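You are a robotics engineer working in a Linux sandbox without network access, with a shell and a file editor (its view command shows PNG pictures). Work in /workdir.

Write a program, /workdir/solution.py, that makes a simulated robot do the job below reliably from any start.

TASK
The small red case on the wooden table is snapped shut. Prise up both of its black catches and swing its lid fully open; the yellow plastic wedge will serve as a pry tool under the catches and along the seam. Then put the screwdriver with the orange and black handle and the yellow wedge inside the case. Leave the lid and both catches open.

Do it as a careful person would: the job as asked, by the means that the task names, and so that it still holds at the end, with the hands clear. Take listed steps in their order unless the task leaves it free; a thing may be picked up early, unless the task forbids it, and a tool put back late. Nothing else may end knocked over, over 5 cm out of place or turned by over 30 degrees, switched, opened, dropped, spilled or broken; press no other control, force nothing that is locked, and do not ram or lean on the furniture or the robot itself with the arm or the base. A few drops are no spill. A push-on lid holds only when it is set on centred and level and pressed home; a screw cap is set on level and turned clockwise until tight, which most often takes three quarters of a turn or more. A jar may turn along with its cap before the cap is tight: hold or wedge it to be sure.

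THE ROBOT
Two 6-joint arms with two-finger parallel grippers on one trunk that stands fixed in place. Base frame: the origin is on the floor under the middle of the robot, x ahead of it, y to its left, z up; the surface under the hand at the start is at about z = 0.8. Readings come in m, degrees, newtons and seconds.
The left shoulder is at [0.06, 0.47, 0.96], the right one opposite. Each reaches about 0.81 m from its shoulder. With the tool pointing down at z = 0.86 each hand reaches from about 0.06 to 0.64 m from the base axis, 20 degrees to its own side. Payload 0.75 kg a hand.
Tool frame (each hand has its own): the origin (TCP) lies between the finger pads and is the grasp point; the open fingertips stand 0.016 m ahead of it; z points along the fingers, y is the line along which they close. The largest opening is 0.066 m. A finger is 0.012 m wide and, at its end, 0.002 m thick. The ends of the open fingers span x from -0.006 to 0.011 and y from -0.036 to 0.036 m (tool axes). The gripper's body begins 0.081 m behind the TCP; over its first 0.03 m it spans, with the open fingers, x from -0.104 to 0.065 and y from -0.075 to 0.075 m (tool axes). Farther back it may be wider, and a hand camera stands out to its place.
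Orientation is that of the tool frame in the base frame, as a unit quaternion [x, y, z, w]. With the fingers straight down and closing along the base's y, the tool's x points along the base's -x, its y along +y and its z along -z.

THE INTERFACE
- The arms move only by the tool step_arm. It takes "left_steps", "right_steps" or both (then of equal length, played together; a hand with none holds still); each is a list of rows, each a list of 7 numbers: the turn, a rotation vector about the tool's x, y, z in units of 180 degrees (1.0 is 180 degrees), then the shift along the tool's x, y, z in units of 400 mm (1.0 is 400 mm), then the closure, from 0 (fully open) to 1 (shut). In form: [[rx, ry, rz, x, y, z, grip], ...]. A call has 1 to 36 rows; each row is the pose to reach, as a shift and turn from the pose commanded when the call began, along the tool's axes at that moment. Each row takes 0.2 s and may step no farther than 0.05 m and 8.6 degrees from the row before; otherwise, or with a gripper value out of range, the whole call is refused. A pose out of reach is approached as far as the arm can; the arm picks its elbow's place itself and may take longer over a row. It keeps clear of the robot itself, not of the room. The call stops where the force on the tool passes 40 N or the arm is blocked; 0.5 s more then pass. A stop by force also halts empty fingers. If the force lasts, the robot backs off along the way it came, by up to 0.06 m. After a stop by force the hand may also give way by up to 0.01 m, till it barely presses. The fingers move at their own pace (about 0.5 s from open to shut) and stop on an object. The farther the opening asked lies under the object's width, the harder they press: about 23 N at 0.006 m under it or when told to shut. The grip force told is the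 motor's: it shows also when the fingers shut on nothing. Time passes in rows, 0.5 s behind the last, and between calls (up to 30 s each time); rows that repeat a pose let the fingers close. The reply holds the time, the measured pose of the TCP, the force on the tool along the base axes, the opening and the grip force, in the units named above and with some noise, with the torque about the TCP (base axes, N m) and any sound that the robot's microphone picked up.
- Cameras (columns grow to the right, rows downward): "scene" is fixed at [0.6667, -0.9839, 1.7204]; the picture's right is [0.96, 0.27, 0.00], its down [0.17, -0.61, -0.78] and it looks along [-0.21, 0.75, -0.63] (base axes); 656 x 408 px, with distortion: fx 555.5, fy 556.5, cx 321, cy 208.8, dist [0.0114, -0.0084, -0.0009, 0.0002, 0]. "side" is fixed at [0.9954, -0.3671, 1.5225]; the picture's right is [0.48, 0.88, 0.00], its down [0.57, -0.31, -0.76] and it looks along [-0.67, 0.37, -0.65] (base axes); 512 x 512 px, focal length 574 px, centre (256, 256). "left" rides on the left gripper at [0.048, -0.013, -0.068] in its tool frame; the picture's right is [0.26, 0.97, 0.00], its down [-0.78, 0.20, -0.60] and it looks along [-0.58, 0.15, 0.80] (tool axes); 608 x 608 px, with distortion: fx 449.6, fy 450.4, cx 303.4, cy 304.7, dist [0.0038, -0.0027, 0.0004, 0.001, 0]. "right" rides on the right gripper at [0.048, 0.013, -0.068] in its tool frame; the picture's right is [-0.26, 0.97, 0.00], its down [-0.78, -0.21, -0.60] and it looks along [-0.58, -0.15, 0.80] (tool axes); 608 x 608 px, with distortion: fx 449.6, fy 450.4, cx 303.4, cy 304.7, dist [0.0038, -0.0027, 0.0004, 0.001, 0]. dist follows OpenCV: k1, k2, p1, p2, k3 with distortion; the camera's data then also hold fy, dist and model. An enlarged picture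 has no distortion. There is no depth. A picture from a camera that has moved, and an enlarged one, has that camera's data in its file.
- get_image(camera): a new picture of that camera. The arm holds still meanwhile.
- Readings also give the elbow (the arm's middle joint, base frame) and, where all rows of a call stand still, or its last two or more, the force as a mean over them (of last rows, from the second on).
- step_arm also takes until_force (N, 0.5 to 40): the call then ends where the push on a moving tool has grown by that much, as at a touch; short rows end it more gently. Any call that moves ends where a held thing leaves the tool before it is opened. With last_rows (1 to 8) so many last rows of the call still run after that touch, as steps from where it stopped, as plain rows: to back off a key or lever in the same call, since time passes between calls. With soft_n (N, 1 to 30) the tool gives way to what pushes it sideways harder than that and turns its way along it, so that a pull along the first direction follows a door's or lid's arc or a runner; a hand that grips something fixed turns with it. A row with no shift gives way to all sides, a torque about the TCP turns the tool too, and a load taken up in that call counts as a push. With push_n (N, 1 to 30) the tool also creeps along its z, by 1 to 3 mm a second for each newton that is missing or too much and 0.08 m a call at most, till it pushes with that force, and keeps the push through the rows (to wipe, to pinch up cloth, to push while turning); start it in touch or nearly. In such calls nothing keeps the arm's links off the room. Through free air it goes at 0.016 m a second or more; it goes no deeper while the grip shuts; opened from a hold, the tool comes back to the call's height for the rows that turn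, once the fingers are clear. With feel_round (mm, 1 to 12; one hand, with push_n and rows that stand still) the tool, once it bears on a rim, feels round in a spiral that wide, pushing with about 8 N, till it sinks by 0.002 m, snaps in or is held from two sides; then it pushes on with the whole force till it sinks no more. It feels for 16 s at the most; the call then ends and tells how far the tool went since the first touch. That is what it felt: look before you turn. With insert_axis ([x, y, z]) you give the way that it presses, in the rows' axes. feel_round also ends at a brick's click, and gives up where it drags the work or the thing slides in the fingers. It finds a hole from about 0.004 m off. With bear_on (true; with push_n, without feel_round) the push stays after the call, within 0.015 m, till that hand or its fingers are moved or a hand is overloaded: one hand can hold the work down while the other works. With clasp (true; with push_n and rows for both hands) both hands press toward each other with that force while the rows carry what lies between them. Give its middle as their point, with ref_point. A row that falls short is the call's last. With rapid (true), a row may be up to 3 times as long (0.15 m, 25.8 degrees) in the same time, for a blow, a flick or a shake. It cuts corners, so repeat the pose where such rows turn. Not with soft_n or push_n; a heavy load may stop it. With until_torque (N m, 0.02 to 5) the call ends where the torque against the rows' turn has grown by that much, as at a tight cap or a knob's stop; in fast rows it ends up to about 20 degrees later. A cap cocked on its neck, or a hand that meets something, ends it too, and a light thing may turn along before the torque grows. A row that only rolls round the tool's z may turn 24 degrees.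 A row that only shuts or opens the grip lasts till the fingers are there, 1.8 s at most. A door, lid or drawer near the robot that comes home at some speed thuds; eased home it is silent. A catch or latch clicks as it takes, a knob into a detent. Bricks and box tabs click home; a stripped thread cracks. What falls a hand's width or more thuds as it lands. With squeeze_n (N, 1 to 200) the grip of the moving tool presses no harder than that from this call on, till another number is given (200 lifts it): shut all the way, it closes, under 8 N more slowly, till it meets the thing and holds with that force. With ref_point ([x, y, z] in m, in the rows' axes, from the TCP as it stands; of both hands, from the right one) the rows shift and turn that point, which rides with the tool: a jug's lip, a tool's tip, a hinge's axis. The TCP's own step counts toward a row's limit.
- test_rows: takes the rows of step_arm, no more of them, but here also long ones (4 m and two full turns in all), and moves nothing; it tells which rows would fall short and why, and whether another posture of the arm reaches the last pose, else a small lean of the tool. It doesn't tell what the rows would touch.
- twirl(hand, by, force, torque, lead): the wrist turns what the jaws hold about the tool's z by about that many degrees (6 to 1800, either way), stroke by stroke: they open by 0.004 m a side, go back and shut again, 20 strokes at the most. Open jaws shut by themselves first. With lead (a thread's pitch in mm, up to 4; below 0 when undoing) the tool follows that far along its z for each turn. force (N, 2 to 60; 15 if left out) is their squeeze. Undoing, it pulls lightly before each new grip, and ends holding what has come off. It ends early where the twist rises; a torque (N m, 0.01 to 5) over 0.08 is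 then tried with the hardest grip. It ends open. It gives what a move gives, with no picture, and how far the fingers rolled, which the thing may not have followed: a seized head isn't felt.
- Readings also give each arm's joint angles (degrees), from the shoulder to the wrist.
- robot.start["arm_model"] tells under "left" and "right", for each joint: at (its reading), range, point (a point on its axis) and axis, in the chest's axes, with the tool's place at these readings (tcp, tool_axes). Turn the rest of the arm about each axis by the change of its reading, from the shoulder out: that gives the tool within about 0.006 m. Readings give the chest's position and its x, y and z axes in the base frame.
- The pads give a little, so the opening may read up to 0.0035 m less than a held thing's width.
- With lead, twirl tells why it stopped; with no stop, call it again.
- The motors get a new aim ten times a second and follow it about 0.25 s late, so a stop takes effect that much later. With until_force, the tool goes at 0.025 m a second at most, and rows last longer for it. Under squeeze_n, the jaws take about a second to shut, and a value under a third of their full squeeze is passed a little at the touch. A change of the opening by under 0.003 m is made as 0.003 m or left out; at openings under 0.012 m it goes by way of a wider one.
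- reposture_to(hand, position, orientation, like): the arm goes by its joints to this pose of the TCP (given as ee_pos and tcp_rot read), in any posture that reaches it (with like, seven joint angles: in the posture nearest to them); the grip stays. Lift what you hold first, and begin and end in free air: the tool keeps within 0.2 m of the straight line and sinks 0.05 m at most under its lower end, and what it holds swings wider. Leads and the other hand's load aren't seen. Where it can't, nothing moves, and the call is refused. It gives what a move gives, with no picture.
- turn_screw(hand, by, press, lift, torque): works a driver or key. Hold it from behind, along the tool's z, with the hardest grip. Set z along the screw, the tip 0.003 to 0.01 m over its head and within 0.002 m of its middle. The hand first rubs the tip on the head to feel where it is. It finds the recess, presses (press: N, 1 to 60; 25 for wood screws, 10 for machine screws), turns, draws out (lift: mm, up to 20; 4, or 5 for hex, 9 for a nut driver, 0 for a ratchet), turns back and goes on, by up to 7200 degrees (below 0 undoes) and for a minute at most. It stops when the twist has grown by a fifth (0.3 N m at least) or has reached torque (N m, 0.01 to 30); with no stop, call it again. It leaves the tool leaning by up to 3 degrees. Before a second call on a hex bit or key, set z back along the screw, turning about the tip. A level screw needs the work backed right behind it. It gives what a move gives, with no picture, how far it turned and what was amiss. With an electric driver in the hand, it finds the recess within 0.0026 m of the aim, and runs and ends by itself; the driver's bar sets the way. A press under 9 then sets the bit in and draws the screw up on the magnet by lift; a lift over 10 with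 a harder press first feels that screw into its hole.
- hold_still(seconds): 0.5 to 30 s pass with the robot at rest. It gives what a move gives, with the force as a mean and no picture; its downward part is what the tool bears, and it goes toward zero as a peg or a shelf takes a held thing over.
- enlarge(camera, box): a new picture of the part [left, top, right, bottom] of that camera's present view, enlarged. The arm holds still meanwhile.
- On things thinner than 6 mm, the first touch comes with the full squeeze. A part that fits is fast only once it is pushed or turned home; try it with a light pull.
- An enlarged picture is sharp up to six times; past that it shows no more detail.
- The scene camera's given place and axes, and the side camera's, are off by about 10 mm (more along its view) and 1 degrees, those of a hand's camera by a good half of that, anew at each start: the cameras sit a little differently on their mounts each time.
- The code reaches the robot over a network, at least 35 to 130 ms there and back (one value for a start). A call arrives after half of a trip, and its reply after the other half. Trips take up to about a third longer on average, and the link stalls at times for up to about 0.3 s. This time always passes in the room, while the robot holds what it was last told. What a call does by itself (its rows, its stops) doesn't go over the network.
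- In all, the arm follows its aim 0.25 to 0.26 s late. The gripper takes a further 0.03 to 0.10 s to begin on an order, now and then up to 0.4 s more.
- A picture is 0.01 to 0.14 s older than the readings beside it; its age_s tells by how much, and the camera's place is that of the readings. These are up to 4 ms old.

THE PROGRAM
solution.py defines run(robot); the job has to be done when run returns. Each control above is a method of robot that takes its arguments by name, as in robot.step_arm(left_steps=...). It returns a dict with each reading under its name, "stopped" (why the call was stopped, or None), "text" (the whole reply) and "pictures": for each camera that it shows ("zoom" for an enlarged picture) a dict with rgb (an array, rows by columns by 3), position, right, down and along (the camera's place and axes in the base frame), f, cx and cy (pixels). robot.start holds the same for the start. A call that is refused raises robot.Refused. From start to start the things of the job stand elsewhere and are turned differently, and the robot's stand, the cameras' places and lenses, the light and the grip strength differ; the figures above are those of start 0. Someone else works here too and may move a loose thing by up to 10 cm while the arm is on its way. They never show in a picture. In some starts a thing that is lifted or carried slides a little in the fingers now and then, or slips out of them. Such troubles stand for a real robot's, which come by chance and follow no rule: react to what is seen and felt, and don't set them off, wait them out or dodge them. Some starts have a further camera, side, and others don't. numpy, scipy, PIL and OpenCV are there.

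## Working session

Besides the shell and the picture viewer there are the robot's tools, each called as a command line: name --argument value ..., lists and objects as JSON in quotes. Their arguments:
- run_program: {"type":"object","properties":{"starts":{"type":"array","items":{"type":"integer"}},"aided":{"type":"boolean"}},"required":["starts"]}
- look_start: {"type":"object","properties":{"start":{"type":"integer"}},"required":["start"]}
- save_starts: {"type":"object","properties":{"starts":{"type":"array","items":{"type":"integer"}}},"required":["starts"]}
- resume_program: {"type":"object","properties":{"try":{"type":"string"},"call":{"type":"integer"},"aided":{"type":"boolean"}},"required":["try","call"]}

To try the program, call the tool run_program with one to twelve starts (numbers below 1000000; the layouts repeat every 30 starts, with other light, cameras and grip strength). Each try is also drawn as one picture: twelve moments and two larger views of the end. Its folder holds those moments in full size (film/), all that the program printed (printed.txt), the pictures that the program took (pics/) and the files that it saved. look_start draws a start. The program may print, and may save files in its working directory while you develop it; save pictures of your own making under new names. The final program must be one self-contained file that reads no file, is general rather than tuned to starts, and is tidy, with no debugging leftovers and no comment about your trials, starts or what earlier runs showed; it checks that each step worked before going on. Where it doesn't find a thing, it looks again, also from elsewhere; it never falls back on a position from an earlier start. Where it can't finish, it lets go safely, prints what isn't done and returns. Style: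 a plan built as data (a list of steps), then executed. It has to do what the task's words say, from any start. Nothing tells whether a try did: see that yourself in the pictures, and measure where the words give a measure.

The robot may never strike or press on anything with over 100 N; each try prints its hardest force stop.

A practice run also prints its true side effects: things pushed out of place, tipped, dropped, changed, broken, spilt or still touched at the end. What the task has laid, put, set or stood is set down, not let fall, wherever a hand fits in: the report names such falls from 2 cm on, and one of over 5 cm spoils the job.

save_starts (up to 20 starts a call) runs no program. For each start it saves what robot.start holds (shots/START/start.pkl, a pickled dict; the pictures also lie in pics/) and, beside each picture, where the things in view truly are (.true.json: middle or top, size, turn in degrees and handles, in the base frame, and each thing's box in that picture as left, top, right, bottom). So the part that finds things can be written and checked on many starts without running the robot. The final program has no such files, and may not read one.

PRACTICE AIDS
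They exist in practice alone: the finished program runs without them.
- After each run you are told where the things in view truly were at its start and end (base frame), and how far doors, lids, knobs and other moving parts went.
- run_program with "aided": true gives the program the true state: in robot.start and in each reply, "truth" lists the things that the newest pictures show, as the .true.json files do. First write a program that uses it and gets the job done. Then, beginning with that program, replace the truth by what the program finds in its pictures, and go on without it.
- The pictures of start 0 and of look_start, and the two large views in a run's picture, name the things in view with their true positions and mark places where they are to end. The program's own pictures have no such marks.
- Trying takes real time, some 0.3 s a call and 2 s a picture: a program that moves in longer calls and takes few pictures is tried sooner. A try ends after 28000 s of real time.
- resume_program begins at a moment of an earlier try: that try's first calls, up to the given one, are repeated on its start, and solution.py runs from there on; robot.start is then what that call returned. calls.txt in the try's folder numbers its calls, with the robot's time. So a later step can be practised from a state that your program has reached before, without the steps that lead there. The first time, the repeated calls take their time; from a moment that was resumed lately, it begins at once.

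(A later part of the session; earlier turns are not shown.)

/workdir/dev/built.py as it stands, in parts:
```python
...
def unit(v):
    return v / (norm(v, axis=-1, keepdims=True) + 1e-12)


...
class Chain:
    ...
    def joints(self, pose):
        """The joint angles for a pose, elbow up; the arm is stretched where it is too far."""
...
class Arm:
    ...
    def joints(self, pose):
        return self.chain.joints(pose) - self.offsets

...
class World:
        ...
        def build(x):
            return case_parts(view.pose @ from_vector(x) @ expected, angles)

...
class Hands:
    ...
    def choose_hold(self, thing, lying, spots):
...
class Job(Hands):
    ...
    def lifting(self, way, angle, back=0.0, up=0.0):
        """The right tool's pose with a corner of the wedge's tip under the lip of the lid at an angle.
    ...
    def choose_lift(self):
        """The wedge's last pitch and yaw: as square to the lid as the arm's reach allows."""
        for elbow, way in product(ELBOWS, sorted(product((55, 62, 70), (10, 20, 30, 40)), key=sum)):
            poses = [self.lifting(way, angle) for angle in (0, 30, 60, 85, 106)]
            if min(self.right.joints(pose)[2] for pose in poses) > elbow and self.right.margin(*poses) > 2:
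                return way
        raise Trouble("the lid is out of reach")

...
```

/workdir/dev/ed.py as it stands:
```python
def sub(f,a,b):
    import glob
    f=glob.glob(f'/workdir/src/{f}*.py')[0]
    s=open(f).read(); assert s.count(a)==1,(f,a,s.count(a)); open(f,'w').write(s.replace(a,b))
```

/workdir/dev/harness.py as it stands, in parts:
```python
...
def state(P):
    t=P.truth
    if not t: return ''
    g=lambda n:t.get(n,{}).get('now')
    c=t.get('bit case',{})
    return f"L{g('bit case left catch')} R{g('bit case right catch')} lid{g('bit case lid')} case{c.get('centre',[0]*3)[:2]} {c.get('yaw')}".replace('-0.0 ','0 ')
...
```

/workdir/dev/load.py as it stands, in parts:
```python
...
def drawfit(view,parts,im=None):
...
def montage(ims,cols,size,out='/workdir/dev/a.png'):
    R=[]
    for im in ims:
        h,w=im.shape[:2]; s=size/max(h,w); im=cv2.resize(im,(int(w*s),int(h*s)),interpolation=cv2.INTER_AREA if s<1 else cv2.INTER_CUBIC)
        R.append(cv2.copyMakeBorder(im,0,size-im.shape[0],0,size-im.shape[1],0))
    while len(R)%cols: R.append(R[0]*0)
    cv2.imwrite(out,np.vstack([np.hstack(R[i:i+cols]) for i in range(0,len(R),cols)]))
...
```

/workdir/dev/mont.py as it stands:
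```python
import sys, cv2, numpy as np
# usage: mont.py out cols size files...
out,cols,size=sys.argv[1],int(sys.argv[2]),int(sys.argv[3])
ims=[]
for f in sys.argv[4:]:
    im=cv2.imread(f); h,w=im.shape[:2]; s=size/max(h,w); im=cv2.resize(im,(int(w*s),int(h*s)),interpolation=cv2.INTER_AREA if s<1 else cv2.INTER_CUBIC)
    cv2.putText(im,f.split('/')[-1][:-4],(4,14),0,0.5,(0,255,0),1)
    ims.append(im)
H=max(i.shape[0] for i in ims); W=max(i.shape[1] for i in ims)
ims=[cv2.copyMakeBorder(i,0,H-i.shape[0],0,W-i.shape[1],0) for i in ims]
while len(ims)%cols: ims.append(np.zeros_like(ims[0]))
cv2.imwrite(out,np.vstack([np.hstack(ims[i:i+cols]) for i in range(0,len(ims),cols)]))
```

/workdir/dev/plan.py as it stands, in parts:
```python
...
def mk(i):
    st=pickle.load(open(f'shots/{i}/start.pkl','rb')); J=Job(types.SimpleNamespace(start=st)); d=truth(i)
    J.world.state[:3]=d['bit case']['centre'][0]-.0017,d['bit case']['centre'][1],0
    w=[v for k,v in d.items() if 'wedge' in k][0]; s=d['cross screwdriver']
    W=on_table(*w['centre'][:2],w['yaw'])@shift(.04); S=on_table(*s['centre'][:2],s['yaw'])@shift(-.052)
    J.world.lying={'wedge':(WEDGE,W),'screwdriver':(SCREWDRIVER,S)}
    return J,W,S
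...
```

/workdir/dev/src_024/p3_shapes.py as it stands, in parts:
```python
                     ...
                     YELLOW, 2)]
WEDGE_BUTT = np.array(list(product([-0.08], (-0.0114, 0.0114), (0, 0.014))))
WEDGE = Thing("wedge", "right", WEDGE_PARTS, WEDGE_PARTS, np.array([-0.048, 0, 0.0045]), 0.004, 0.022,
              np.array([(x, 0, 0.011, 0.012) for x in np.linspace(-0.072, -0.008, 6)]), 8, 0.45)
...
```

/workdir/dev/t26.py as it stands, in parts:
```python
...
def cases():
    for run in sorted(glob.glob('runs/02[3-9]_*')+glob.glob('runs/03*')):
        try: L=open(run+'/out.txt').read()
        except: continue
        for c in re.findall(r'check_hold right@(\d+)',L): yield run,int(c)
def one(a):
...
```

```bash
cd /workdir && cat dev/t26.py dev/load.py dev/plan.py dev/t18.py dev/vw.py dev/track.py; ls runs | tail -30
```

```text
# offline check_hold of the wedge on all saved views, against the truth
from load import *
import re,types,sys,glob
from multiprocessing import Pool
def cases():
    for run in sorted(glob.glob('runs/02[3-9]_*')+glob.glob('runs/03*')):
        try: L=open(run+'/out.txt').read()
        except: continue
        for c in re.findall(r'check_hold right@(\d+)',L): yield run,int(c)
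def one(a):
    run,c=a; v=getview(f'{run}/views/{c:03d}_right.pkl'); d=v.d
    t=d['truth']['tile wedge']
    J=types.SimpleNamespace(); arm=types.SimpleNamespace(side='right',opening=d['opening']['right']); J.arms={'right':arm}
    case=on_table(*d['state'][:3])
    J.world=types.SimpleNamespace(look=lambda *a,**k:v,mount=lambda s:d['mount'][s],scenery=lambda *a:case_parts(case,d['angles'],TRAY))
    J.held={'right':(WEDGE,d['held']['right'])}
    J.grasped={'right':G.get((run,c))}
    try: Hands.check_hold(J,WEDGE if 'thing' in Hands.check_hold.__code__.co_varnames[:2] else arm)
    except Trouble as e: return run,c,None
    T=v.pose@inv(d['mount']['right'])@J.held['right'][1]
    tilt=np.degrees(np.arccos(T[2,2])); tt=t['tilt']; flipped=tt>90
    if flipped: return run,c,'flipped'
    return run,c,np.r_[(apply(T,[-.04,0,.007])-t['centre'])*1000,tilt-tt,tt]
G={}
for run,c in cases():
    d=pickle.load(open(f'{run}/views/{c:03d}_right.pkl','rb')); h=d['held']['right']
    if abs(h[1,3])<1e-9 and abs(h[1,0])<1e-9 or 'g' not in dir(): g=h
    G[run,c]=g
if __name__=='__main__':
    R=Pool(8).map(one,list(cases())); E=np.array([r[2] for r in R if isinstance(r[2],np.ndarray)])
    print(len(R),'fail',[(r[0][5:],r[1]) for r in R if r[2] is None],'mean',E.mean(0)[:4].round(2),'sd',E.std(0)[:4].round(2))
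    for r in R:
        if isinstance(r[2],np.ndarray) and (abs(r[2][3])>3 or norm(r[2][:3])>4.5): print(r[0][5:],r[1],r[2].round(1))
import glob,pickle,json,time,sys
exec(compile(''.join(open(f).read() for f in sorted(glob.glob('/workdir/src/p*.py'))),'/workdir/dev/built.py','exec'))
open('/workdir/dev/built.py','w').write(''.join(open(f).read() for f in sorted(glob.glob('/workdir/src/p*.py'))))
np.set_printoptions(precision=3,suppress=True,linewidth=170)
def readpose(r,h): return frame(Rotation.from_quat(r[h+'_tcp_rot']).as_matrix(),r[h+'_ee_pos'])
def drawfit(view,parts,im=None):
    if im is None:
        im=view.rgb[:,:,::-1].copy(); im[view.clear==0]=im[view.clear==0]//2+np.array([60,0,0],np.uint8)
    o=Outline(view,parts)
    if len(o.at):
        f,sure,seen=o.snap(4); d=np.abs(((f-o.at)*o.out).sum(1))
        for u,w,r,s in zip(o.at,sure,d,seen):
            cv2.circle(im,tuple(int(v*16) for v in np.clip(u,-999,2000)),20,(0,255,0) if w>.3 and r<2 else (255,0,255) if s else (255,200,0),-1,cv2.LINE_AA,4)
    return im
def montage(ims,cols,size,out='/workdir/dev/a.png'):
    R=[]
    for im in ims:
        h,w=im.shape[:2]; s=size/max(h,w); im=cv2.resize(im,(int(w*s),int(h*s)),interpolation=cv2.INTER_AREA if s<1 else cv2.INTER_CUBIC)
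        R.append(cv2.copyMakeBorder(im,0,size-im.shape[0],0,size-im.shape[1],0))
    while len(R)%cols: R.append(R[0]*0)
    cv2.imwrite(out,np.vstack([np.hstack(R[i:i+cols]) for i in range(0,len(R),cols)]))
def getview(f):
    d=pickle.load(open(f,'rb')); w=d['view']; rgb=cv2.imdecode(w['rgb'],1); K=w['lens']; T=w['pose']
    v=View(dict(rgb=rgb,f=K[0,0],fy=K[1,1],cx=K[0,2],cy=K[1,2],right=T[:3,0],down=T[:3,1],along=T[:3,2],position=T[:3,3]),w['camera']); v.given=w['given']; v.clear=w['clear'].astype(np.float32); v.d=d; return v
from load import *
import types
def truth(i):
    T=json.load(open(f'shots/{i}/pics/000_scene.true.json')); T=T if isinstance(T,list) else T['things']
    return {t['name']:t for t in T}
def mk(i):
    st=pickle.load(open(f'shots/{i}/start.pkl','rb')); J=Job(types.SimpleNamespace(start=st)); d=truth(i)
    J.world.state[:3]=d['bit case']['centre'][0]-.0017,d['bit case']['centre'][1],0
    w=[v for k,v in d.items() if 'wedge' in k][0]; s=d['cross screwdriver']
    W=on_table(*w['centre'][:2],w['yaw'])@shift(.04); S=on_table(*s['centre'][:2],s['yaw'])@shift(-.052)
    J.world.lying={'wedge':(WEDGE,W),'screwdriver':(SCREWDRIVER,S)}
    return J,W,S
def desc(T):
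    z=T[:3,2]; return f"lean{np.degrees(np.arccos(-z[2])):.0f}"
vs=[getview(f'runs/019_start6/views/{c}_left.pkl') for c in (140,142)]
H=types.SimpleNamespace(world=types.SimpleNamespace(case=on_table(*vs[0].d['state'][:3])))
from plan import *
import sys
SP={th.name:Hands.free_spots(H,th,vs,INSIDE,FLOOR) for th in (SCREWDRIVER,WEDGE)}
def p(T): return (round(T[0,3]*1000),round(T[1,3]*1000),round(heading(T[:3,0])))
for i in range(20):
    J,W,S=mk(i); out=[i]; t=time.time(); w=J.world
    try:
        hold,held=J.choose_hold(WEDGE,W,None); out+=['W',desc(W@hold),round(J.right.joints(W@hold)[2])]
        del w.lying['wedge']; J.held['right']=WEDGE,held
        for side in ('right','left'):
            way,h=J.choose_pry(side); out+=[way]
        out+=[J.choose_lift()]
        w.angles.update(WIDE_OPEN)
        hold,held=J.choose_hold(SCREWDRIVER,S,SP['screwdriver'])
        if hold is not None:
            out+=['S',desc(S@hold),round(J.left.joints(S@hold)[2])]
            del w.lying['screwdriver']; J.held['left']=SCREWDRIVER,held
            pose=J.choose_laying(SCREWDRIVER,SP['screwdriver']); T=pose@held
            out+=[p(T),desc(pose),round(J.left.joints(w.case@pose)[2])]
            w.lying['screwdriver']=SCREWDRIVER,w.case@T
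            sp=[(r,s) for r,s in SP['wedge'] if room_between(moved(WEDGE.balls,s),moved(SCREWDRIVER.balls,T))>.005]
            pose=J.choose_laying(WEDGE,sp); out+=['W',p(pose@J.held['right'][1]@shift(-.048)),desc(pose),round(J.right.joints(w.case@pose)[2])]
    except (Trouble,StopIteration) as e: out+=['!!',e]
    print(*out,f'{time.time()-t:.1f}s')
import sys,pickle,cv2,numpy as np,glob
# usage: vw.py run cols size call... : montage of saved views
run,cols,size=sys.argv[1],int(sys.argv[2]),int(sys.argv[3]); R=[]
for c in sys.argv[4:]:
    for f in sorted(glob.glob(f'/workdir/runs/{run}*/views/{int(c):03d}_*.pkl')):
        im=cv2.imdecode(pickle.load(open(f,'rb'))['view']['rgb'],1)[:,:,::-1]; h,w=im.shape[:2]; s=size/max(h,w)
        im=cv2.resize(im,(int(w*s),int(h*s)),interpolation=cv2.INTER_AREA if s<1 else cv2.INTER_CUBIC); cv2.putText(im,f.split('/')[-1][:-4],(4,14),0,.5,(0,255,0),1)
        R.append(cv2.copyMakeBorder(im,0,size-im.shape[0],0,size-im.shape[1],0))
while len(R)%cols: R.append(R[0]*0)
cv2.imwrite('/workdir/dev/a.png',np.vstack([np.hstack(R[i:i+cols]) for i in range(0,len(R),cols)]))
import sys,glob,pickle,numpy as np
# usage: track.py runprefix : changes of true places of things that are not held
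for run in sorted(glob.glob(f'/workdir/runs/{sys.argv[1]}*')):
    last={}; print('##',run.split('/')[-1])
    for f in sorted(glob.glob(run+'/views/*.pkl')):
        d=pickle.load(open(f,'rb'))
        for n,t in d['truth'].items():
            if 'catch' in n or 'lid' in n or 'bit' in n and 'case' not in n: continue
            c=t.get('centre') or t.get('top')
            if c is None: continue
            c=np.array(c)
            if ('wedge' in n and 'right' in d['held']) or ('screwdriver' in n and 'left' in d['held']): continue
            if n in last and (np.linalg.norm(c-last[n][0])>.004): print('  ',f.split('/')[-1][:-4],n,last[n],'->',c,t.get('yaw'))
            last[n]=(c,t.get('yaw'))
023_start46
023_start49
024_start63
024_start65
024_start67
024_start68
024_start69
024_start70
024_start71
024_start72
024_start74
024_start75
024_start77
024_start78
025_start101
025_start103
025_start106
025_start108
025_start109
025_start90
025_start91
025_start92
025_start93
025_start94
025_start96
025_start97
026_start108
026_start92
026_start96
026_start97
```

```bash
cd /workdir && cat > dev/t27.py <<'EOF'
# offline check_hold of the wedge on all saved views, against the truth (z and tilt)
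from t26 import *
if __name__=='__main__':
    R=Pool(2).map(one,list(cases())); ok=[r for r in R if isinstance(r[2],np.ndarray)]; E=np.array([r[2] for r in ok])
    print(len(R),'fail',[(r[0][5:],r[1]) for r in R if r[2] is None],'mean',E.mean(0)[2:4].round(2),'sd',E.std(0)[2:4].round(2))
    for r in ok:
        m=np.median([q[2][:3] for q in ok if q[0]==r[0]],axis=0)
        if abs(r[2][3])>3.5 or abs(r[2][2]-m[2])>3.5: print(r[0][5:],r[1],(r[2][:3]-m).round(1),r[2][3:].round(1))
EOF
time python dev/t27.py; python dev/vw.py 026_start97 3 450 101 121 && cp dev/a.png dev/b.png; python dev/vw.py 026_start108 3 450 120 168 173; python dev/mont.py dev/c.png 1 1350 dev/b.png dev/a.png 2>&1 | tail -1
```

```text
178 fail [] mean [-0.27  0.4 ] sd [2.16 1.8 ]
023_start34 182 [1.4 0.3 7.1] [4.9 0. ]
023_start46 102 [ 2.  -3.3  5.3] [ 3.8 38. ]
023_start49 121 [-0.6  3.5  3.1] [-5.2 16. ]
023_start49 142 [ 2.5  1.3 -3.7] [0.3 0. ]
023_start49 196 [-6.1  0.2  4.5] [4.2 2. ]
024_start63 99 [-0.6  0.   3.5] [ 3.9 25. ]
024_start69 102 [-0.5  0.1  5. ] [ 2.4 28. ]
024_start69 123 [0.5 3.  3.8] [-2. 19.]
024_start72 96 [-0.4  0.3  3.6] [-0.1 39. ]
024_start75 124 [0.9 2.  3.7] [-3. 12.]
024_start75 209 [0.2 1.4 4. ] [2.3 3. ]
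024_start75 214 [-1.5 -0.6  6. ] [3.2 1. ]
026_start108 59 [ 0.1 -0.5 -4.2] [0.4 0. ]
026_start108 120 [-2.1  3.1  5.7] [-6.1 16. ]
026_start108 168 [ 3.9 -2.   2.9] [5. 2.]
026_start108 173 [-2.9  0.7  6. ] [-6.8 12. ]
026_start97 101 [-1.4  0.1  5.5] [ 4.4 27. ]
026_start97 121 [-3.4  0.9  5.6] [10. 23.]
real	0m9.969s
user	0m18.146s
sys	0m0.742s
```

```bash
cd /workdir && cat > dev/t28.py <<'EOF'
from t26 import *
import t26
ims=[]
oa=align
import load
def run1(run,c):
    keep={}
    def al(views,build,*a,**k):
        f=oa(views,build,*a,**k); keep.setdefault('all',[]).append((f,views[0],build(f.x))); return f
    load.align=al
    r=one(('runs/'+run,c)); f,v,parts=max(keep['all'],key=lambda a:a[0].found); im=drawfit(v,parts)
    cv2.putText(im,f'{run} {c} {f.share:.2f} {np.round(r[2][2:4],1)}',(4,20),0,.7,(0,255,0),2); print(run,c,f.found,round(f.share,2),f.x); return im
L=[('026_start97',101),('026_start97',121),('026_start108',120),('026_start108',173),('023_start49',121),('023_start34',182)]
montage([run1(*a) for a in L],3,500)
EOF
python dev/t28.py
```

```text
026_start97 101 57 0.69 [-0.    -0.001 -0.001  4.991  0.048]
026_start97 121 40 0.6 [  0.     -0.001  -0.001 -12.942  -0.026]
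026_start108 120 47 0.69 [ 0.001  0.002 -0.002  6.222 -0.469]
026_start108 173 41 0.63 [-0.002  0.002 -0.002  9.409 -0.009]
023_start49 121 68 0.87 [-0.001  0.002 -0.002  4.631 -0.027]
023_start34 182 61 0.73 [ 0.     0.003 -0.002  8.647 -0.892]
```

View /workdir/dev/a.png

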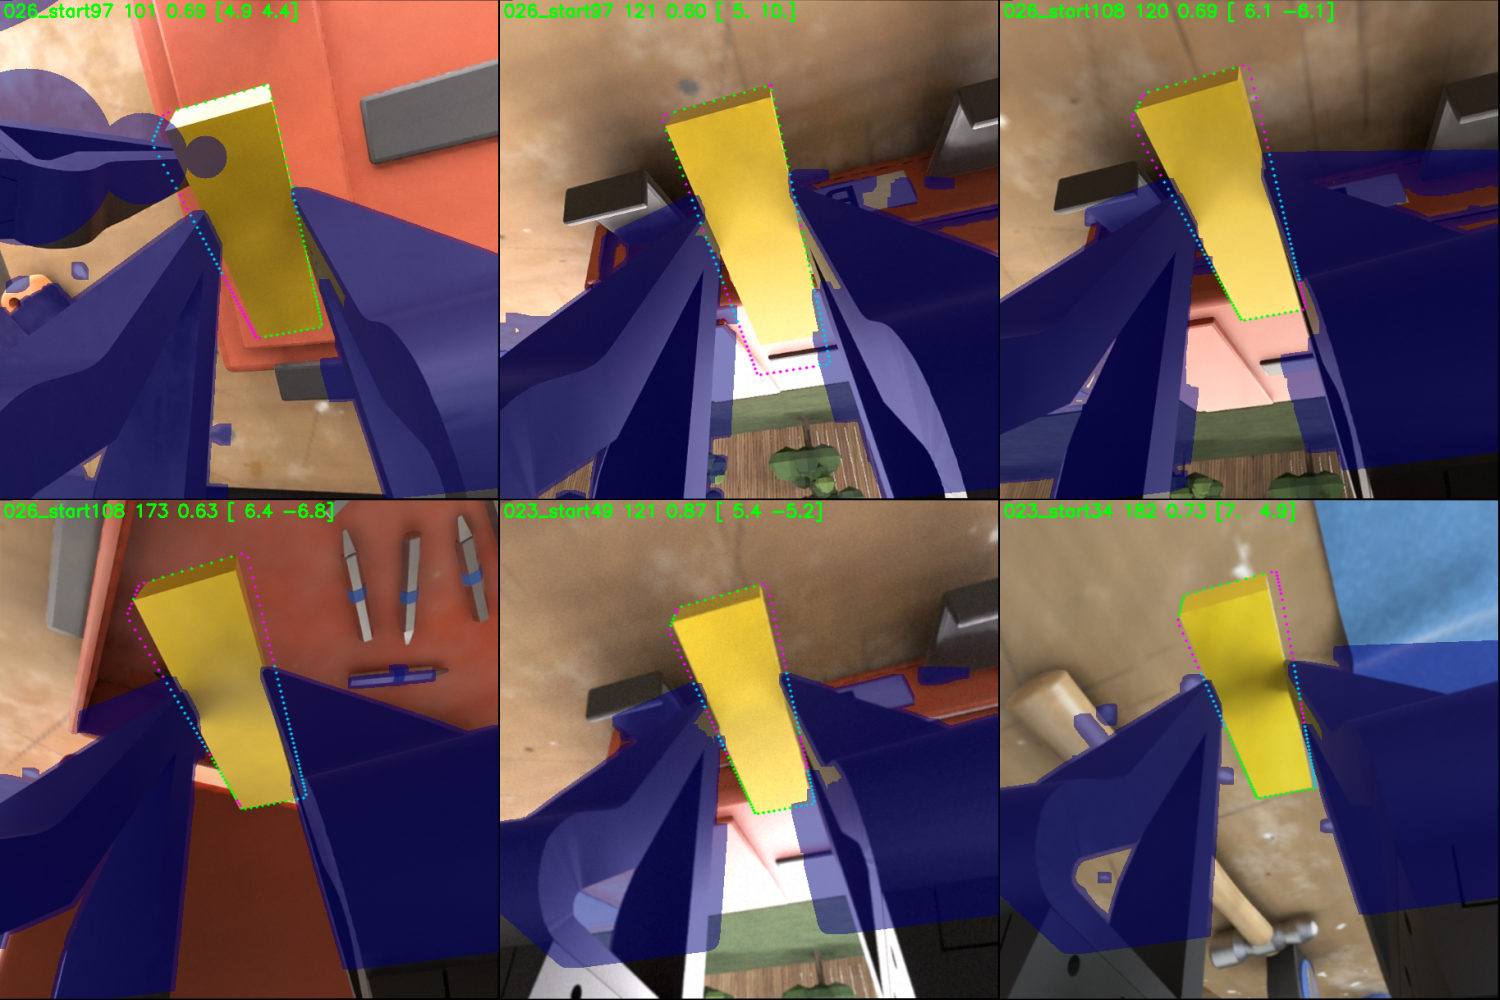

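```bash
cd /workdir && python - <<'EOF'
import sys; sys.path.insert(0,'dev')
from ed import sub
sub('p4','''        self.change = unit(colours[inner] - colours[outer])
''','''        outer[(colours[inner] == YELLOW).all(axis=1) & (outer != inner)] = -1
        beyond[outer == -1] = -1
        self.change = unit(colours[inner] - colours[outer])
''')
EOF
python dev/t27.py | head -1
for z in 0.003 0.005 0.008; do sed -i "s/\[0.008, 0.001, [0-9.]*, 12, 1\]/[0.008, 0.001, $z, 12, 1]/" src/p6_hands.py; echo z $z; python dev/t27.py; done
```

```text
178 fail [] mean [-0.35  0.35] sd [2.17 1.74]
z 0.003
178 fail [] mean [-1.51  0.02] sd [1.41 1.26]
024_start69 102 [-0.2  2.3  4.5] [-1.2 28. ]
024_start69 123 [0.6 3.3 5.7] [-0.8 19. ]
z 0.005
178 fail [] mean [-1.68  0.07] sd [1.47 1.34]
024_start69 102 [-0.1  2.5  4.6] [-1.4 28. ]
024_start69 123 [0.6 3.4 5.8] [-0.6 19. ]
026_start108 120 [-0.2  0.3  3.7] [-0.4 16. ]
z 0.008
178 fail [] mean [-1.74  0.08] sd [1.51 1.39]
024_start69 102 [-0.1  2.5  4.6] [-1.5 28. ]
024_start69 123 [0.6 3.4 5.8] [-0.6 19. ]
026_start108 59 [ 0.4 -1.  -3.7] [2.9 0. ]
026_start108 120 [-0.1  0.3  3.7] [-0.3 16. ]
```

```bash
cd /workdir && sed -i "s/\[0.008, 0.001, [0-9.]*, 12, 1\]/[0.008, 0.001, 0.003, 12, 1]/" src/p6_hands.py && sed -i "s/^L=.*/L=[('026_start97',101),('026_start97',121),('026_start108',120),('026_start108',173),('024_start69',102),('024_start69',123)]/" dev/t28.py && python dev/t28.py; grep -n "check_hold right" runs/024_start69/out.txt
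```

```text
026_start97 101 86 1.0 [ 0.002 -0.001 -0.008 -1.269  0.395]
026_start97 121 81 0.99 [ 0.002 -0.    -0.006 -3.068  0.522]
026_start108 120 68 0.99 [ 0.002 -0.    -0.008  0.922  0.598]
026_start108 173 55 0.8 [-0.     0.001 -0.009  3.616  0.026]
024_start69 102 67 1.0 [ 0.    -0.001 -0.006 -0.248  0.68 ]
024_start69 123 69 1.0 [ 0.    -0.    -0.005  0.979  0.437]
84:    fit#31 check_hold right@56 found 34 share 0.50 x [-0.     0.001 -0.002 -0.103  0.565]
92:    fit#34 check_hold right@62 found 49 share 0.67 x [-0.     0.001 -0.003  2.202  0.49 ]
104:    fit#37 check_hold right@73 found 73 share 0.99 x [-0.     0.    -0.004  1.594  0.34 ]
130:    fit#43 check_hold right@93 found 59 share 0.83 x [-0.     0.001 -0.003  2.565 -0.525]
141:    fit#46 check_hold right@102 found 64 share 0.96 x [-0.001  0.    -0.001  4.052  0.72 ]
165:    fit#52 check_hold right@123 found 65 share 0.96 x [-0.    -0.    -0.004  2.165  0.289]
222:    fit#72 check_hold right@172 found 63 share 0.78 x [-0.     0.001 -0.003  2.506 -0.594]
228:    fit#75 check_hold right@176 found 76 share 0.97 x [-0.    -0.    -0.004  1.365  0.113]
```

View /workdir/dev/a.png

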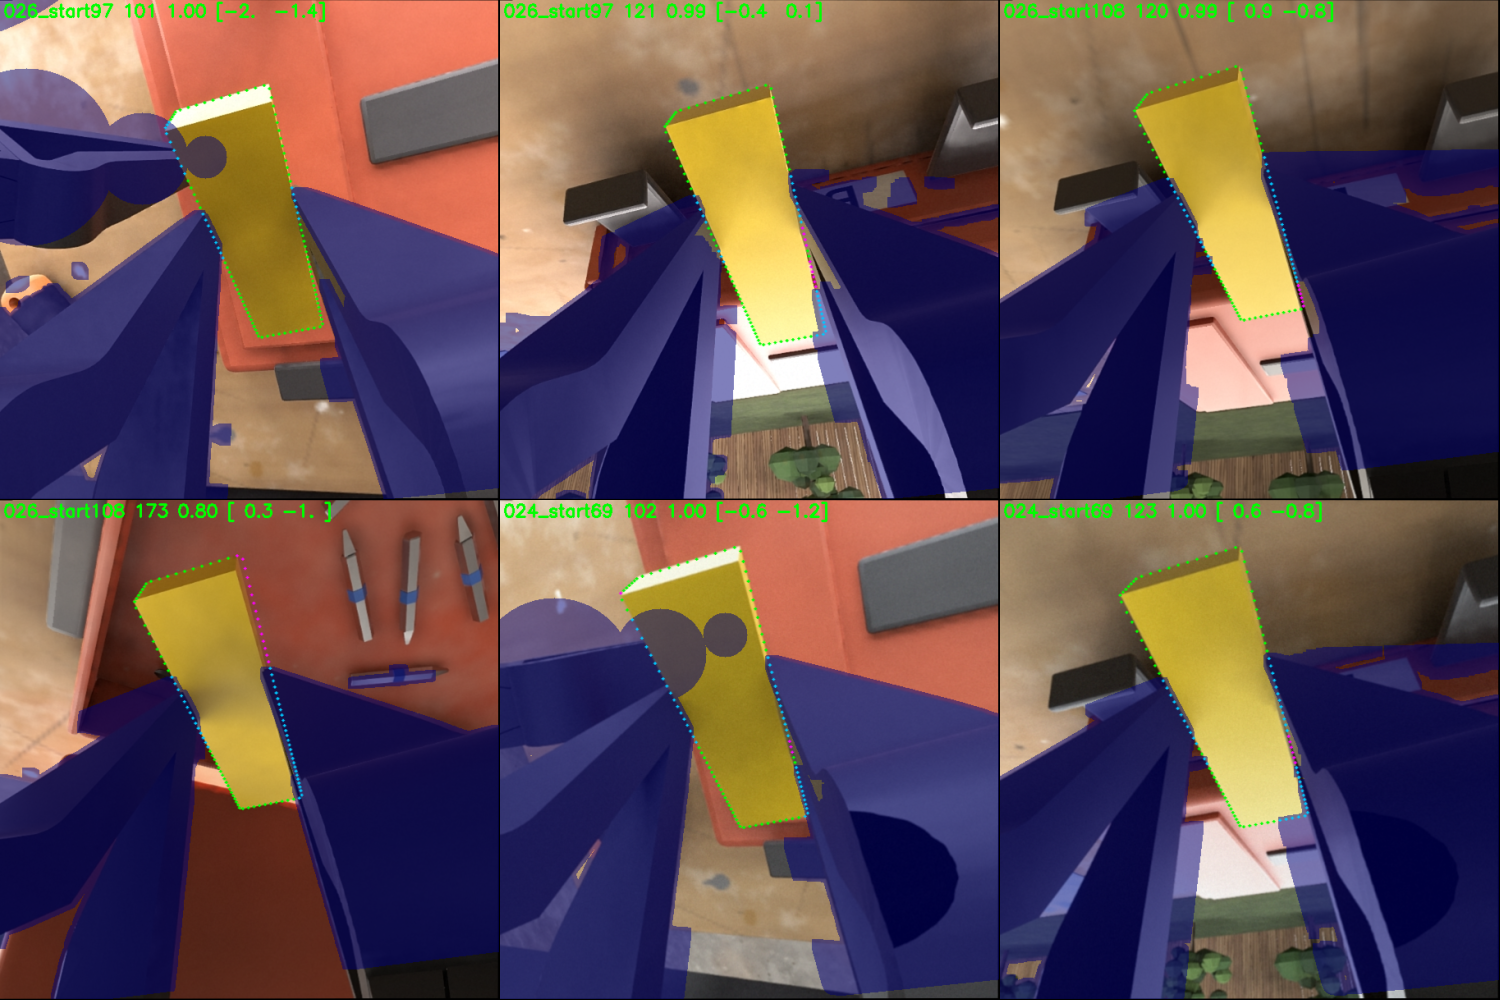

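```bash
cd /workdir && cat > dev/t29.py <<'EOF'
from t26 import *
import load
oa=align
def run1(a):
    keep={}
    def al(views,build,*a,**k):
        f=oa(views,build,*a,**k); keep['f']=f; return f
    load.align=al
    r=one(a); return r,keep.get('f')
R=Pool(2).map(run1,list(cases()))
runs=sorted({r[0][0] for r in R})
for run in runs:
    print(run[5:].ljust(13),' '.join(f'{r[2][2]:5.1f}/{f.x[2]*1000:4.1f}/{f.share*100:3.0f}' for r,f in R if r[0]==run and isinstance(r[2],np.ndarray))[:190])
EOF
python dev/t29.py
```

```text
023_start30    -2.5/-2.2/100  -2.0/-1.9/100  -2.6/-3.1/100  -1.4/-1.4/100  -1.8/-2.7/100  -1.0/-1.8/ 90  -2.4/-2.1/ 82  -1.2/-2.3/100
023_start32    -0.4/-0.3/ 94  -0.4/ 0.0/ 94  -1.7/-4.1/100   0.1/-3.6/ 99  -1.4/-7.2/100  -0.8/-1.0/100  -1.3/-1.0/100  -0.5/-2.4/ 90  -1.6/-2.7/100
023_start34    -0.3/-1.6/ 94  -1.1/-1.8/ 92  -2.6/-3.1/100  -1.7/-1.5/100  -2.8/-6.6/100  -1.1/-5.9/100   0.1/-10.3/ 92
023_start43    -1.5/-2.9/100  -1.3/-2.9/ 97  -2.3/-3.8/ 99  -1.2/-2.9/100  -1.7/-3.2/100  -1.8/-2.9/100  -2.2/-3.8/ 91  -2.3/-3.7/ 93
023_start46    -2.2/-1.9/ 95  -1.8/-4.1/ 67  -2.7/-8.1/100  -1.4/-7.0/100  -1.0/-10.0/100
023_start49    -1.5/-2.4/ 92  -0.4/-5.5/ 73  -2.2/-6.7/100  -0.5/-5.5/100  -2.2/-6.2/100   0.4/-8.5/ 94  -1.6/-2.2/ 90   0.3/-6.5/ 91   0.1/-8.6/ 92  -2.1/-9.6/ 95
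024_start63    -1.2/-2.4/ 90  -2.5/-3.1/ 95  -1.7/-7.5/100  -1.5/-7.1/100  -1.3/-6.8/ 95  -1.6/-2.3/ 79  -0.4/-1.6/ 90  -0.8/-3.9/ 90  -2.4/-9.0/100
024_start65    -2.1/-2.6/100  -3.3/-2.9/ 97  -2.7/-3.4/ 97  -2.3/-2.6/100  -0.4/-2.9/100  -0.2/-1.7/ 89  -2.5/-2.5/ 93  -1.8/-3.1/ 97
024_start67    -1.0/-1.6/100  -1.4/-1.6/100  -1.6/-2.8/100  -0.8/-1.7/100  -2.7/-3.1/100  -1.0/-1.7/100  -1.0/-1.6/ 93  -2.5/-2.4/100
024_start68    -1.2/-1.4/100  -0.6/-1.7/100  -1.6/-2.8/100  -1.1/-2.7/100  -1.4/-2.7/100  -1.2/-2.0/100  -0.5/-1.6/ 87  -1.2/-2.6/100
024_start69    -6.4/-6.3/ 67  -6.8/-6.3/ 82  -2.2/-6.2/100  -6.0/-6.3/100  -0.6/-6.1/100   0.6/-5.2/100  -5.7/-5.4/ 83  -4.5/-6.8/100
024_start70    -0.2/-1.4/100  -0.1/-1.7/100  -1.4/-2.0/100  -0.0/-1.5/100  -0.3/-1.7/100  -1.9/-1.3/ 99   0.7/-1.5/100   0.0/-1.6/100
024_start71    -1.4/-0.8/ 94   0.6/-0.9/100  -1.9/-1.6/100   0.9/-0.9/100  -2.0/-2.0/100  -2.1/-0.7/100   1.6/-1.0/ 93  -0.6/-1.0/100
024_start72    -2.5/-2.0/ 92  -4.2/-2.5/ 95  -2.5/-3.5/ 94  -3.3/-2.3/100  -0.6/-4.0/ 85   0.2/-2.1/ 97  -4.1/-2.3/ 92  -2.4/-3.3/ 94
024_start74    -0.0/-1.6/ 95  -0.6/-1.9/100  -1.3/-5.6/100   0.1/-4.7/100  -0.6/-4.6/ 95   0.4/-4.1/100   0.7/-4.7/ 91  -0.4/-8.5/100
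024_start75    -1.2/-1.6/ 63  -1.9/-1.8/ 97  -1.6/-2.5/100  -2.8/-2.6/100  -2.1/-3.8/100  -0.1/-6.4/ 95   0.1/-6.3/ 96  -1.0/-9.6/100
024_start77    -2.5/-2.5/100  -2.6/-3.0/100  -1.2/-2.8/100  -2.1/-2.6/100  -0.9/-2.2/ 93  -0.3/-1.8/100  -1.2/-1.9/ 83  -2.5/-3.1/100
024_start78    -2.3/-3.0/100  -5.8/-4.1/100  -2.4/-3.9/100  -5.0/-3.4/100  -0.6/-3.6/100  -0.5/-2.8/100  -5.0/-3.7/ 91  -3.0/-3.4/100
026_start108   -2.7/-4.0/100  -5.3/-3.1/ 92  -3.3/-3.4/100  -3.4/-4.8/ 86  -0.4/-6.3/100   0.9/-8.3/ 99  -2.4/-9.9/100   0.3/-9.4/ 80
026_start92    -1.5/-0.9/ 94  -1.3/-0.9/ 94  -2.4/-1.5/100  -0.7/-1.0/100  -0.3/-1.2/100  -1.4/-1.5/100  -1.4/-0.5/ 95  -1.0/-0.7/ 96
026_start96    -0.3/-1.1/100  -0.5/-1.7/100  -2.0/-3.4/100  -0.2/-2.6/100  -1.2/-2.9/100  -1.1/-2.1/ 89   0.7/-2.4/100  -0.1/-5.5/100
026_start97    -1.0/-1.8/100  -0.7/-2.3/100  -1.8/-3.3/100  -1.8/-6.3/100  -2.0/-8.4/100  -0.4/-6.2/ 99
```

```bash
cd /workdir && python - <<'EOF'
import pickle,glob
for r in ('024_start69','024_start70','024_start78','024_start72'):
    fs=sorted(glob.glob(f'runs/{r}/views/*_right.pkl'))
    d=pickle.load(open(fs[8],'rb')); print(r,fs[8],d['truth']['tile wedge'],d['view']['lens'][0,0],d['mount']['right'][:3,3])
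EOF
sed -i "s/^L=.*/L=[('024_start69',56),('024_start69',62),('024_start69',73),('024_start69',93),('024_start69',172),('024_start70',int(__import__('re').findall(r'check_hold right@(\\\\d+)',open('runs\/024_start70\/out.txt').read())[0]))]/" dev/t28.py && python dev/t28.py
```

```text
024_start69 runs/024_start69/views/050_right.pkl {'name': 'tile wedge', 'centre': [0.522, -0.283, 0.807], 'size': [0.08, 0.022, 0.014], 'yaw': -177.0, 'tilt': 0, 'foot_top_z': [0.8, 0.814]} 449.6 [ 0.04313417  0.01603435 -0.06275848]
024_start70 runs/024_start70/views/049_right.pkl {'name': 'tile wedge', 'centre': [0.466, -0.207, 0.807], 'size': [0.08, 0.022, 0.014], 'yaw': -77.0, 'tilt': 0, 'foot_top_z': [0.8, 0.814]} 449.6 [ 0.0345006   0.00250178 -0.04635867]
024_start78 runs/024_start78/views/048_right.pkl {'name': 'tile wedge', 'centre': [0.316, -0.258, 0.807], 'size': [0.08, 0.022, 0.014], 'yaw': -59.0, 'tilt': 0, 'foot_top_z': [0.8, 0.814]} 449.6 [ 0.04441898  0.01227132 -0.07011947]
024_start72 runs/024_start72/views/049_right.pkl {'name': 'tile wedge', 'centre': [0.351, -0.203, 0.807], 'size': [0.08, 0.022, 0.014], 'yaw': 50.0, 'tilt': 0, 'foot_top_z': [0.8, 0.814]} 449.6 [ 0.04519418  0.01084245 -0.07068792]
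024_start69 56 48 0.67 [ 0.    -0.001 -0.006  0.174  0.778]
024_start69 62 60 0.82 [ 0.    -0.001 -0.006  0.133  0.993]
024_start69 73 74 1.0 [ 0.    -0.    -0.006 -0.672  1.063]
024_start69 93 71 1.0 [ 0.    -0.001 -0.006 -0.592  0.699]
024_start69 172 69 0.83 [ 0.    -0.    -0.005  0.249  0.268]
024_start70 55 90 1.0 [-0.001 -0.001 -0.001 -0.678 -0.101]
```

View /workdir/dev/a.png

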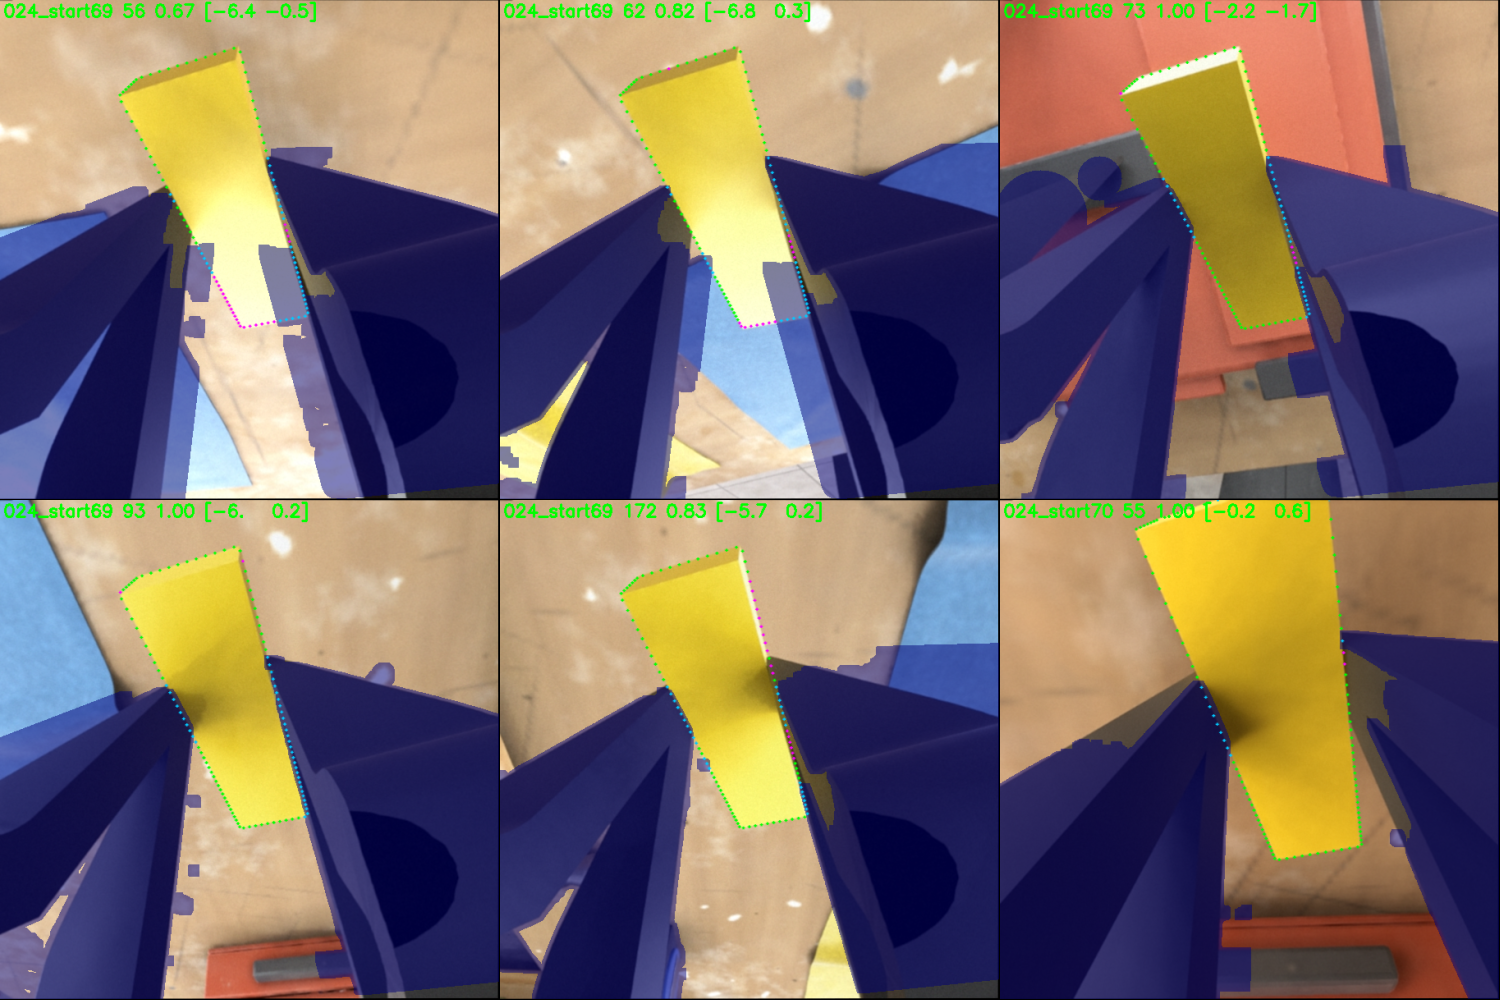

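```bash
cd /workdir && for w in 11.3 11.2 11.1 11; do sed -i "s/for y in (-11[0-9.]*, 11[0-9.]*) for z in (0, top)/for y in (-$w, $w) for z in (0, top)/" src/p3_shapes.py; echo w $w; python dev/t27.py | head -1; done; git status 2>/dev/null | head -1
```

```text
w 11.3
178 fail [] mean [-1.17 -0.07] sd [1.42 0.97]
w 11.2
178 fail [] mean [-0.8  -0.13] sd [1.43 0.71]
w 11.1
178 fail [] mean [-0.42 -0.13] sd [1.44 0.6 ]
w 11
178 fail [] mean [-0.03 -0.05] sd [1.45 0.69]
```

```bash
cd /workdir && sed -i "s/(-0.0114, 0.0114)/(-0.011, 0.011)/" src/p3_shapes.py && python - <<'EOF'
import sys; sys.path.insert(0,'dev')
from ed import sub
sub('p7','''        As the lid comes upright, the wedge's underside takes over and pushes the lid's rim.
        """
        pitch, yaw = min(15 + 1.5 * angle, way[0]), way[1] * min(1, angle / 80)
''','''        As the lid comes upright, the wedge's underside takes over and pushes the lid's rim,
        along which it may then slide towards the right arm.
        """
        pitch, yaw = min(15 + 1.5 * angle, way[0]), way[1] * min(1, angle / 80)
        along = -0.025 - way[2] / 1000 * np.clip((angle - 75) / 25, 0, 1)
''')
sub('p7','''[-0.092 - aside - back, -0.025, 0.052 + up])''','''[-0.092 - aside - back, along, 0.052 + up])''')
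sub('p7','''        """The wedge's last pitch and yaw: as square to the lid as the arm's reach allows."""
        for elbow, way in product(ELBOWS, sorted(product((55, 62, 70), (10, 20, 30, 40)), key=sum)):
            poses = [self.lifting(way, angle) for angle in (0, 30, 60, 85, 106)]
''','''        """The wedge's last pitch, yaw and slide (mm): as square to the lid as the arm's reach allows."""
        for elbow, way in product(ELBOWS, sorted(product((55, 62, 70), (10, 20, 30, 40), (0, 35, 70)), key=sum)):
            poses = [self.lifting(way, angle) for angle in (0, 30, 60, 75, 90, 106)]
''')
EOF
cat > dev/t30.py <<'EOF'
from plan import *
for i in range(20):
    J,W,S=mk(i); w=J.world
    hold,held=J.choose_hold(WEDGE,W,None); J.held['right']=WEDGE,held
    out=[]
    for d in ((0,0),(.015,.01),(.03,.02)):
        w.state[:2]+=d
        try: way=J.choose_lift(); out+=[way,[round(J.right.joints(J.lifting(way,a))[2]) for a in (0,30,60,75,90,106)]]
        except Trouble as e: out+=['!!']
        w.state[:2]-=d
    print(i,w.state[:2],*out)
EOF
python dev/t30.py
```

```text
0 [ 0.511 -0.02 ] (62, 20, 0) [75, 96, 89, 82, 69, 51] (70, 10, 35) [69, 88, 81, 72, 65, 51] (70, 20, 35) [63, 87, 83, 74, 66, 51]
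1 [ 0.468 -0.004] (62, 10, 0) [77, 92, 85, 78, 66, 50] (62, 20, 0) [72, 92, 87, 80, 69, 52] (62, 30, 0) [66, 91, 88, 81, 68, 50]
2 [0.518 0.046] (55, 30, 35) [58, 83, 80, 73, 65, 50] (55, 30, 35) [50, 78, 74, 66, 58, 39] (62, 20, 70) [40, 69, 64, 55, 54, 41]
3 [ 0.468 -0.06 ] (55, 10, 0) [93, 105, 95, 88, 77, 63] (55, 10, 0) [88, 101, 91, 83, 71, 55] (62, 10, 0) [83, 99, 90, 82, 70, 53]
4 [ 0.468 -0.112] (55, 10, 0) [105, 117, 107, 99, 89, 76] (55, 10, 0) [101, 113, 103, 94, 83, 69] (55, 10, 0) [96, 109, 98, 90, 78, 62]
5 [0.468 0.042] (70, 20, 0) [61, 82, 82, 77, 66, 51] (70, 20, 35) [54, 78, 77, 71, 66, 55] (70, 30, 0) [45, 77, 79, 73, 60, 38]
6 [0.468 0.008] (70, 10, 0) [74, 89, 85, 78, 67, 52] (70, 20, 0) [68, 88, 87, 81, 70, 55] (70, 30, 0) [61, 88, 89, 82, 70, 53]
7 [ 0.426 -0.02 ] (55, 10, 0) [87, 98, 91, 84, 75, 62] (55, 10, 0) [83, 94, 86, 79, 69, 55] (62, 10, 0) [78, 92, 85, 78, 68, 53]
8 [0.468 0.008] (70, 10, 0) [73, 89, 85, 78, 67, 52] (70, 20, 0) [68, 88, 87, 81, 70, 55] (70, 30, 0) [61, 88, 88, 82, 70, 53]
9 [ 0.455 -0.02 ] (55, 10, 0) [84, 96, 87, 80, 69, 54] (62, 10, 0) [79, 93, 86, 79, 68, 52] (62, 20, 0) [73, 93, 88, 82, 70, 54]
10 [0.468 0.041] (70, 20, 0) [62, 83, 83, 77, 67, 51] (70, 30, 0) [54, 82, 85, 79, 67, 50] (70, 30, 0) [46, 78, 79, 73, 60, 39]
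11 [0.518 0.027] (70, 20, 35) [57, 82, 79, 72, 65, 51] (70, 20, 35) [49, 77, 74, 65, 57, 39] (70, 30, 35) [38, 76, 74, 66, 56, 34]
12 [0.468 0.019] (62, 20, 0) [70, 89, 86, 80, 68, 53] (70, 20, 0) [64, 85, 84, 78, 67, 50] (70, 20, 35) [57, 81, 79, 72, 67, 54]
13 [ 0.509 -0.02 ] (70, 10, 0) [80, 96, 90, 82, 70, 53] (70, 20, 0) [74, 95, 91, 83, 70, 52] (70, 20, 35) [68, 91, 86, 78, 69, 54]
14 [0.468 0.018] (62, 20, 0) [70, 90, 86, 80, 69, 53] (70, 20, 0) [64, 85, 84, 78, 67, 51] (70, 20, 35) [57, 81, 79, 73, 67, 55]
15 [ 0.468 -0.005] (62, 10, 0) [78, 92, 85, 78, 67, 51] (62, 20, 0) [72, 92, 87, 81, 69, 53] (70, 20, 0) [66, 88, 86, 79, 67, 50]
16 [ 0.519 -0.02 ] (70, 20, 0) [69, 91, 89, 82, 69, 52] (70, 30, 0) [62, 90, 90, 82, 69, 50] (70, 30, 35) [55, 86, 85, 77, 68, 52]
17 [0.468 0.013] (62, 20, 0) [72, 91, 87, 81, 70, 55] (70, 20, 0) [66, 87, 86, 80, 69, 53] (70, 30, 0) [59, 86, 87, 81, 69, 51]
18 [ 0.516 -0.02 ] (70, 20, 0) [74, 95, 92, 85, 73, 56] (62, 20, 35) [68, 91, 83, 75, 66, 51] (70, 10, 70) [61, 82, 75, 64, 62, 51]
19 [ 0.42 -0.07] (55, 10, 0) [101, 111, 103, 97, 88, 77] (55, 10, 0) [97, 108, 99, 93, 84, 71] (55, 10, 0) [93, 104, 95, 88, 78, 65]
```

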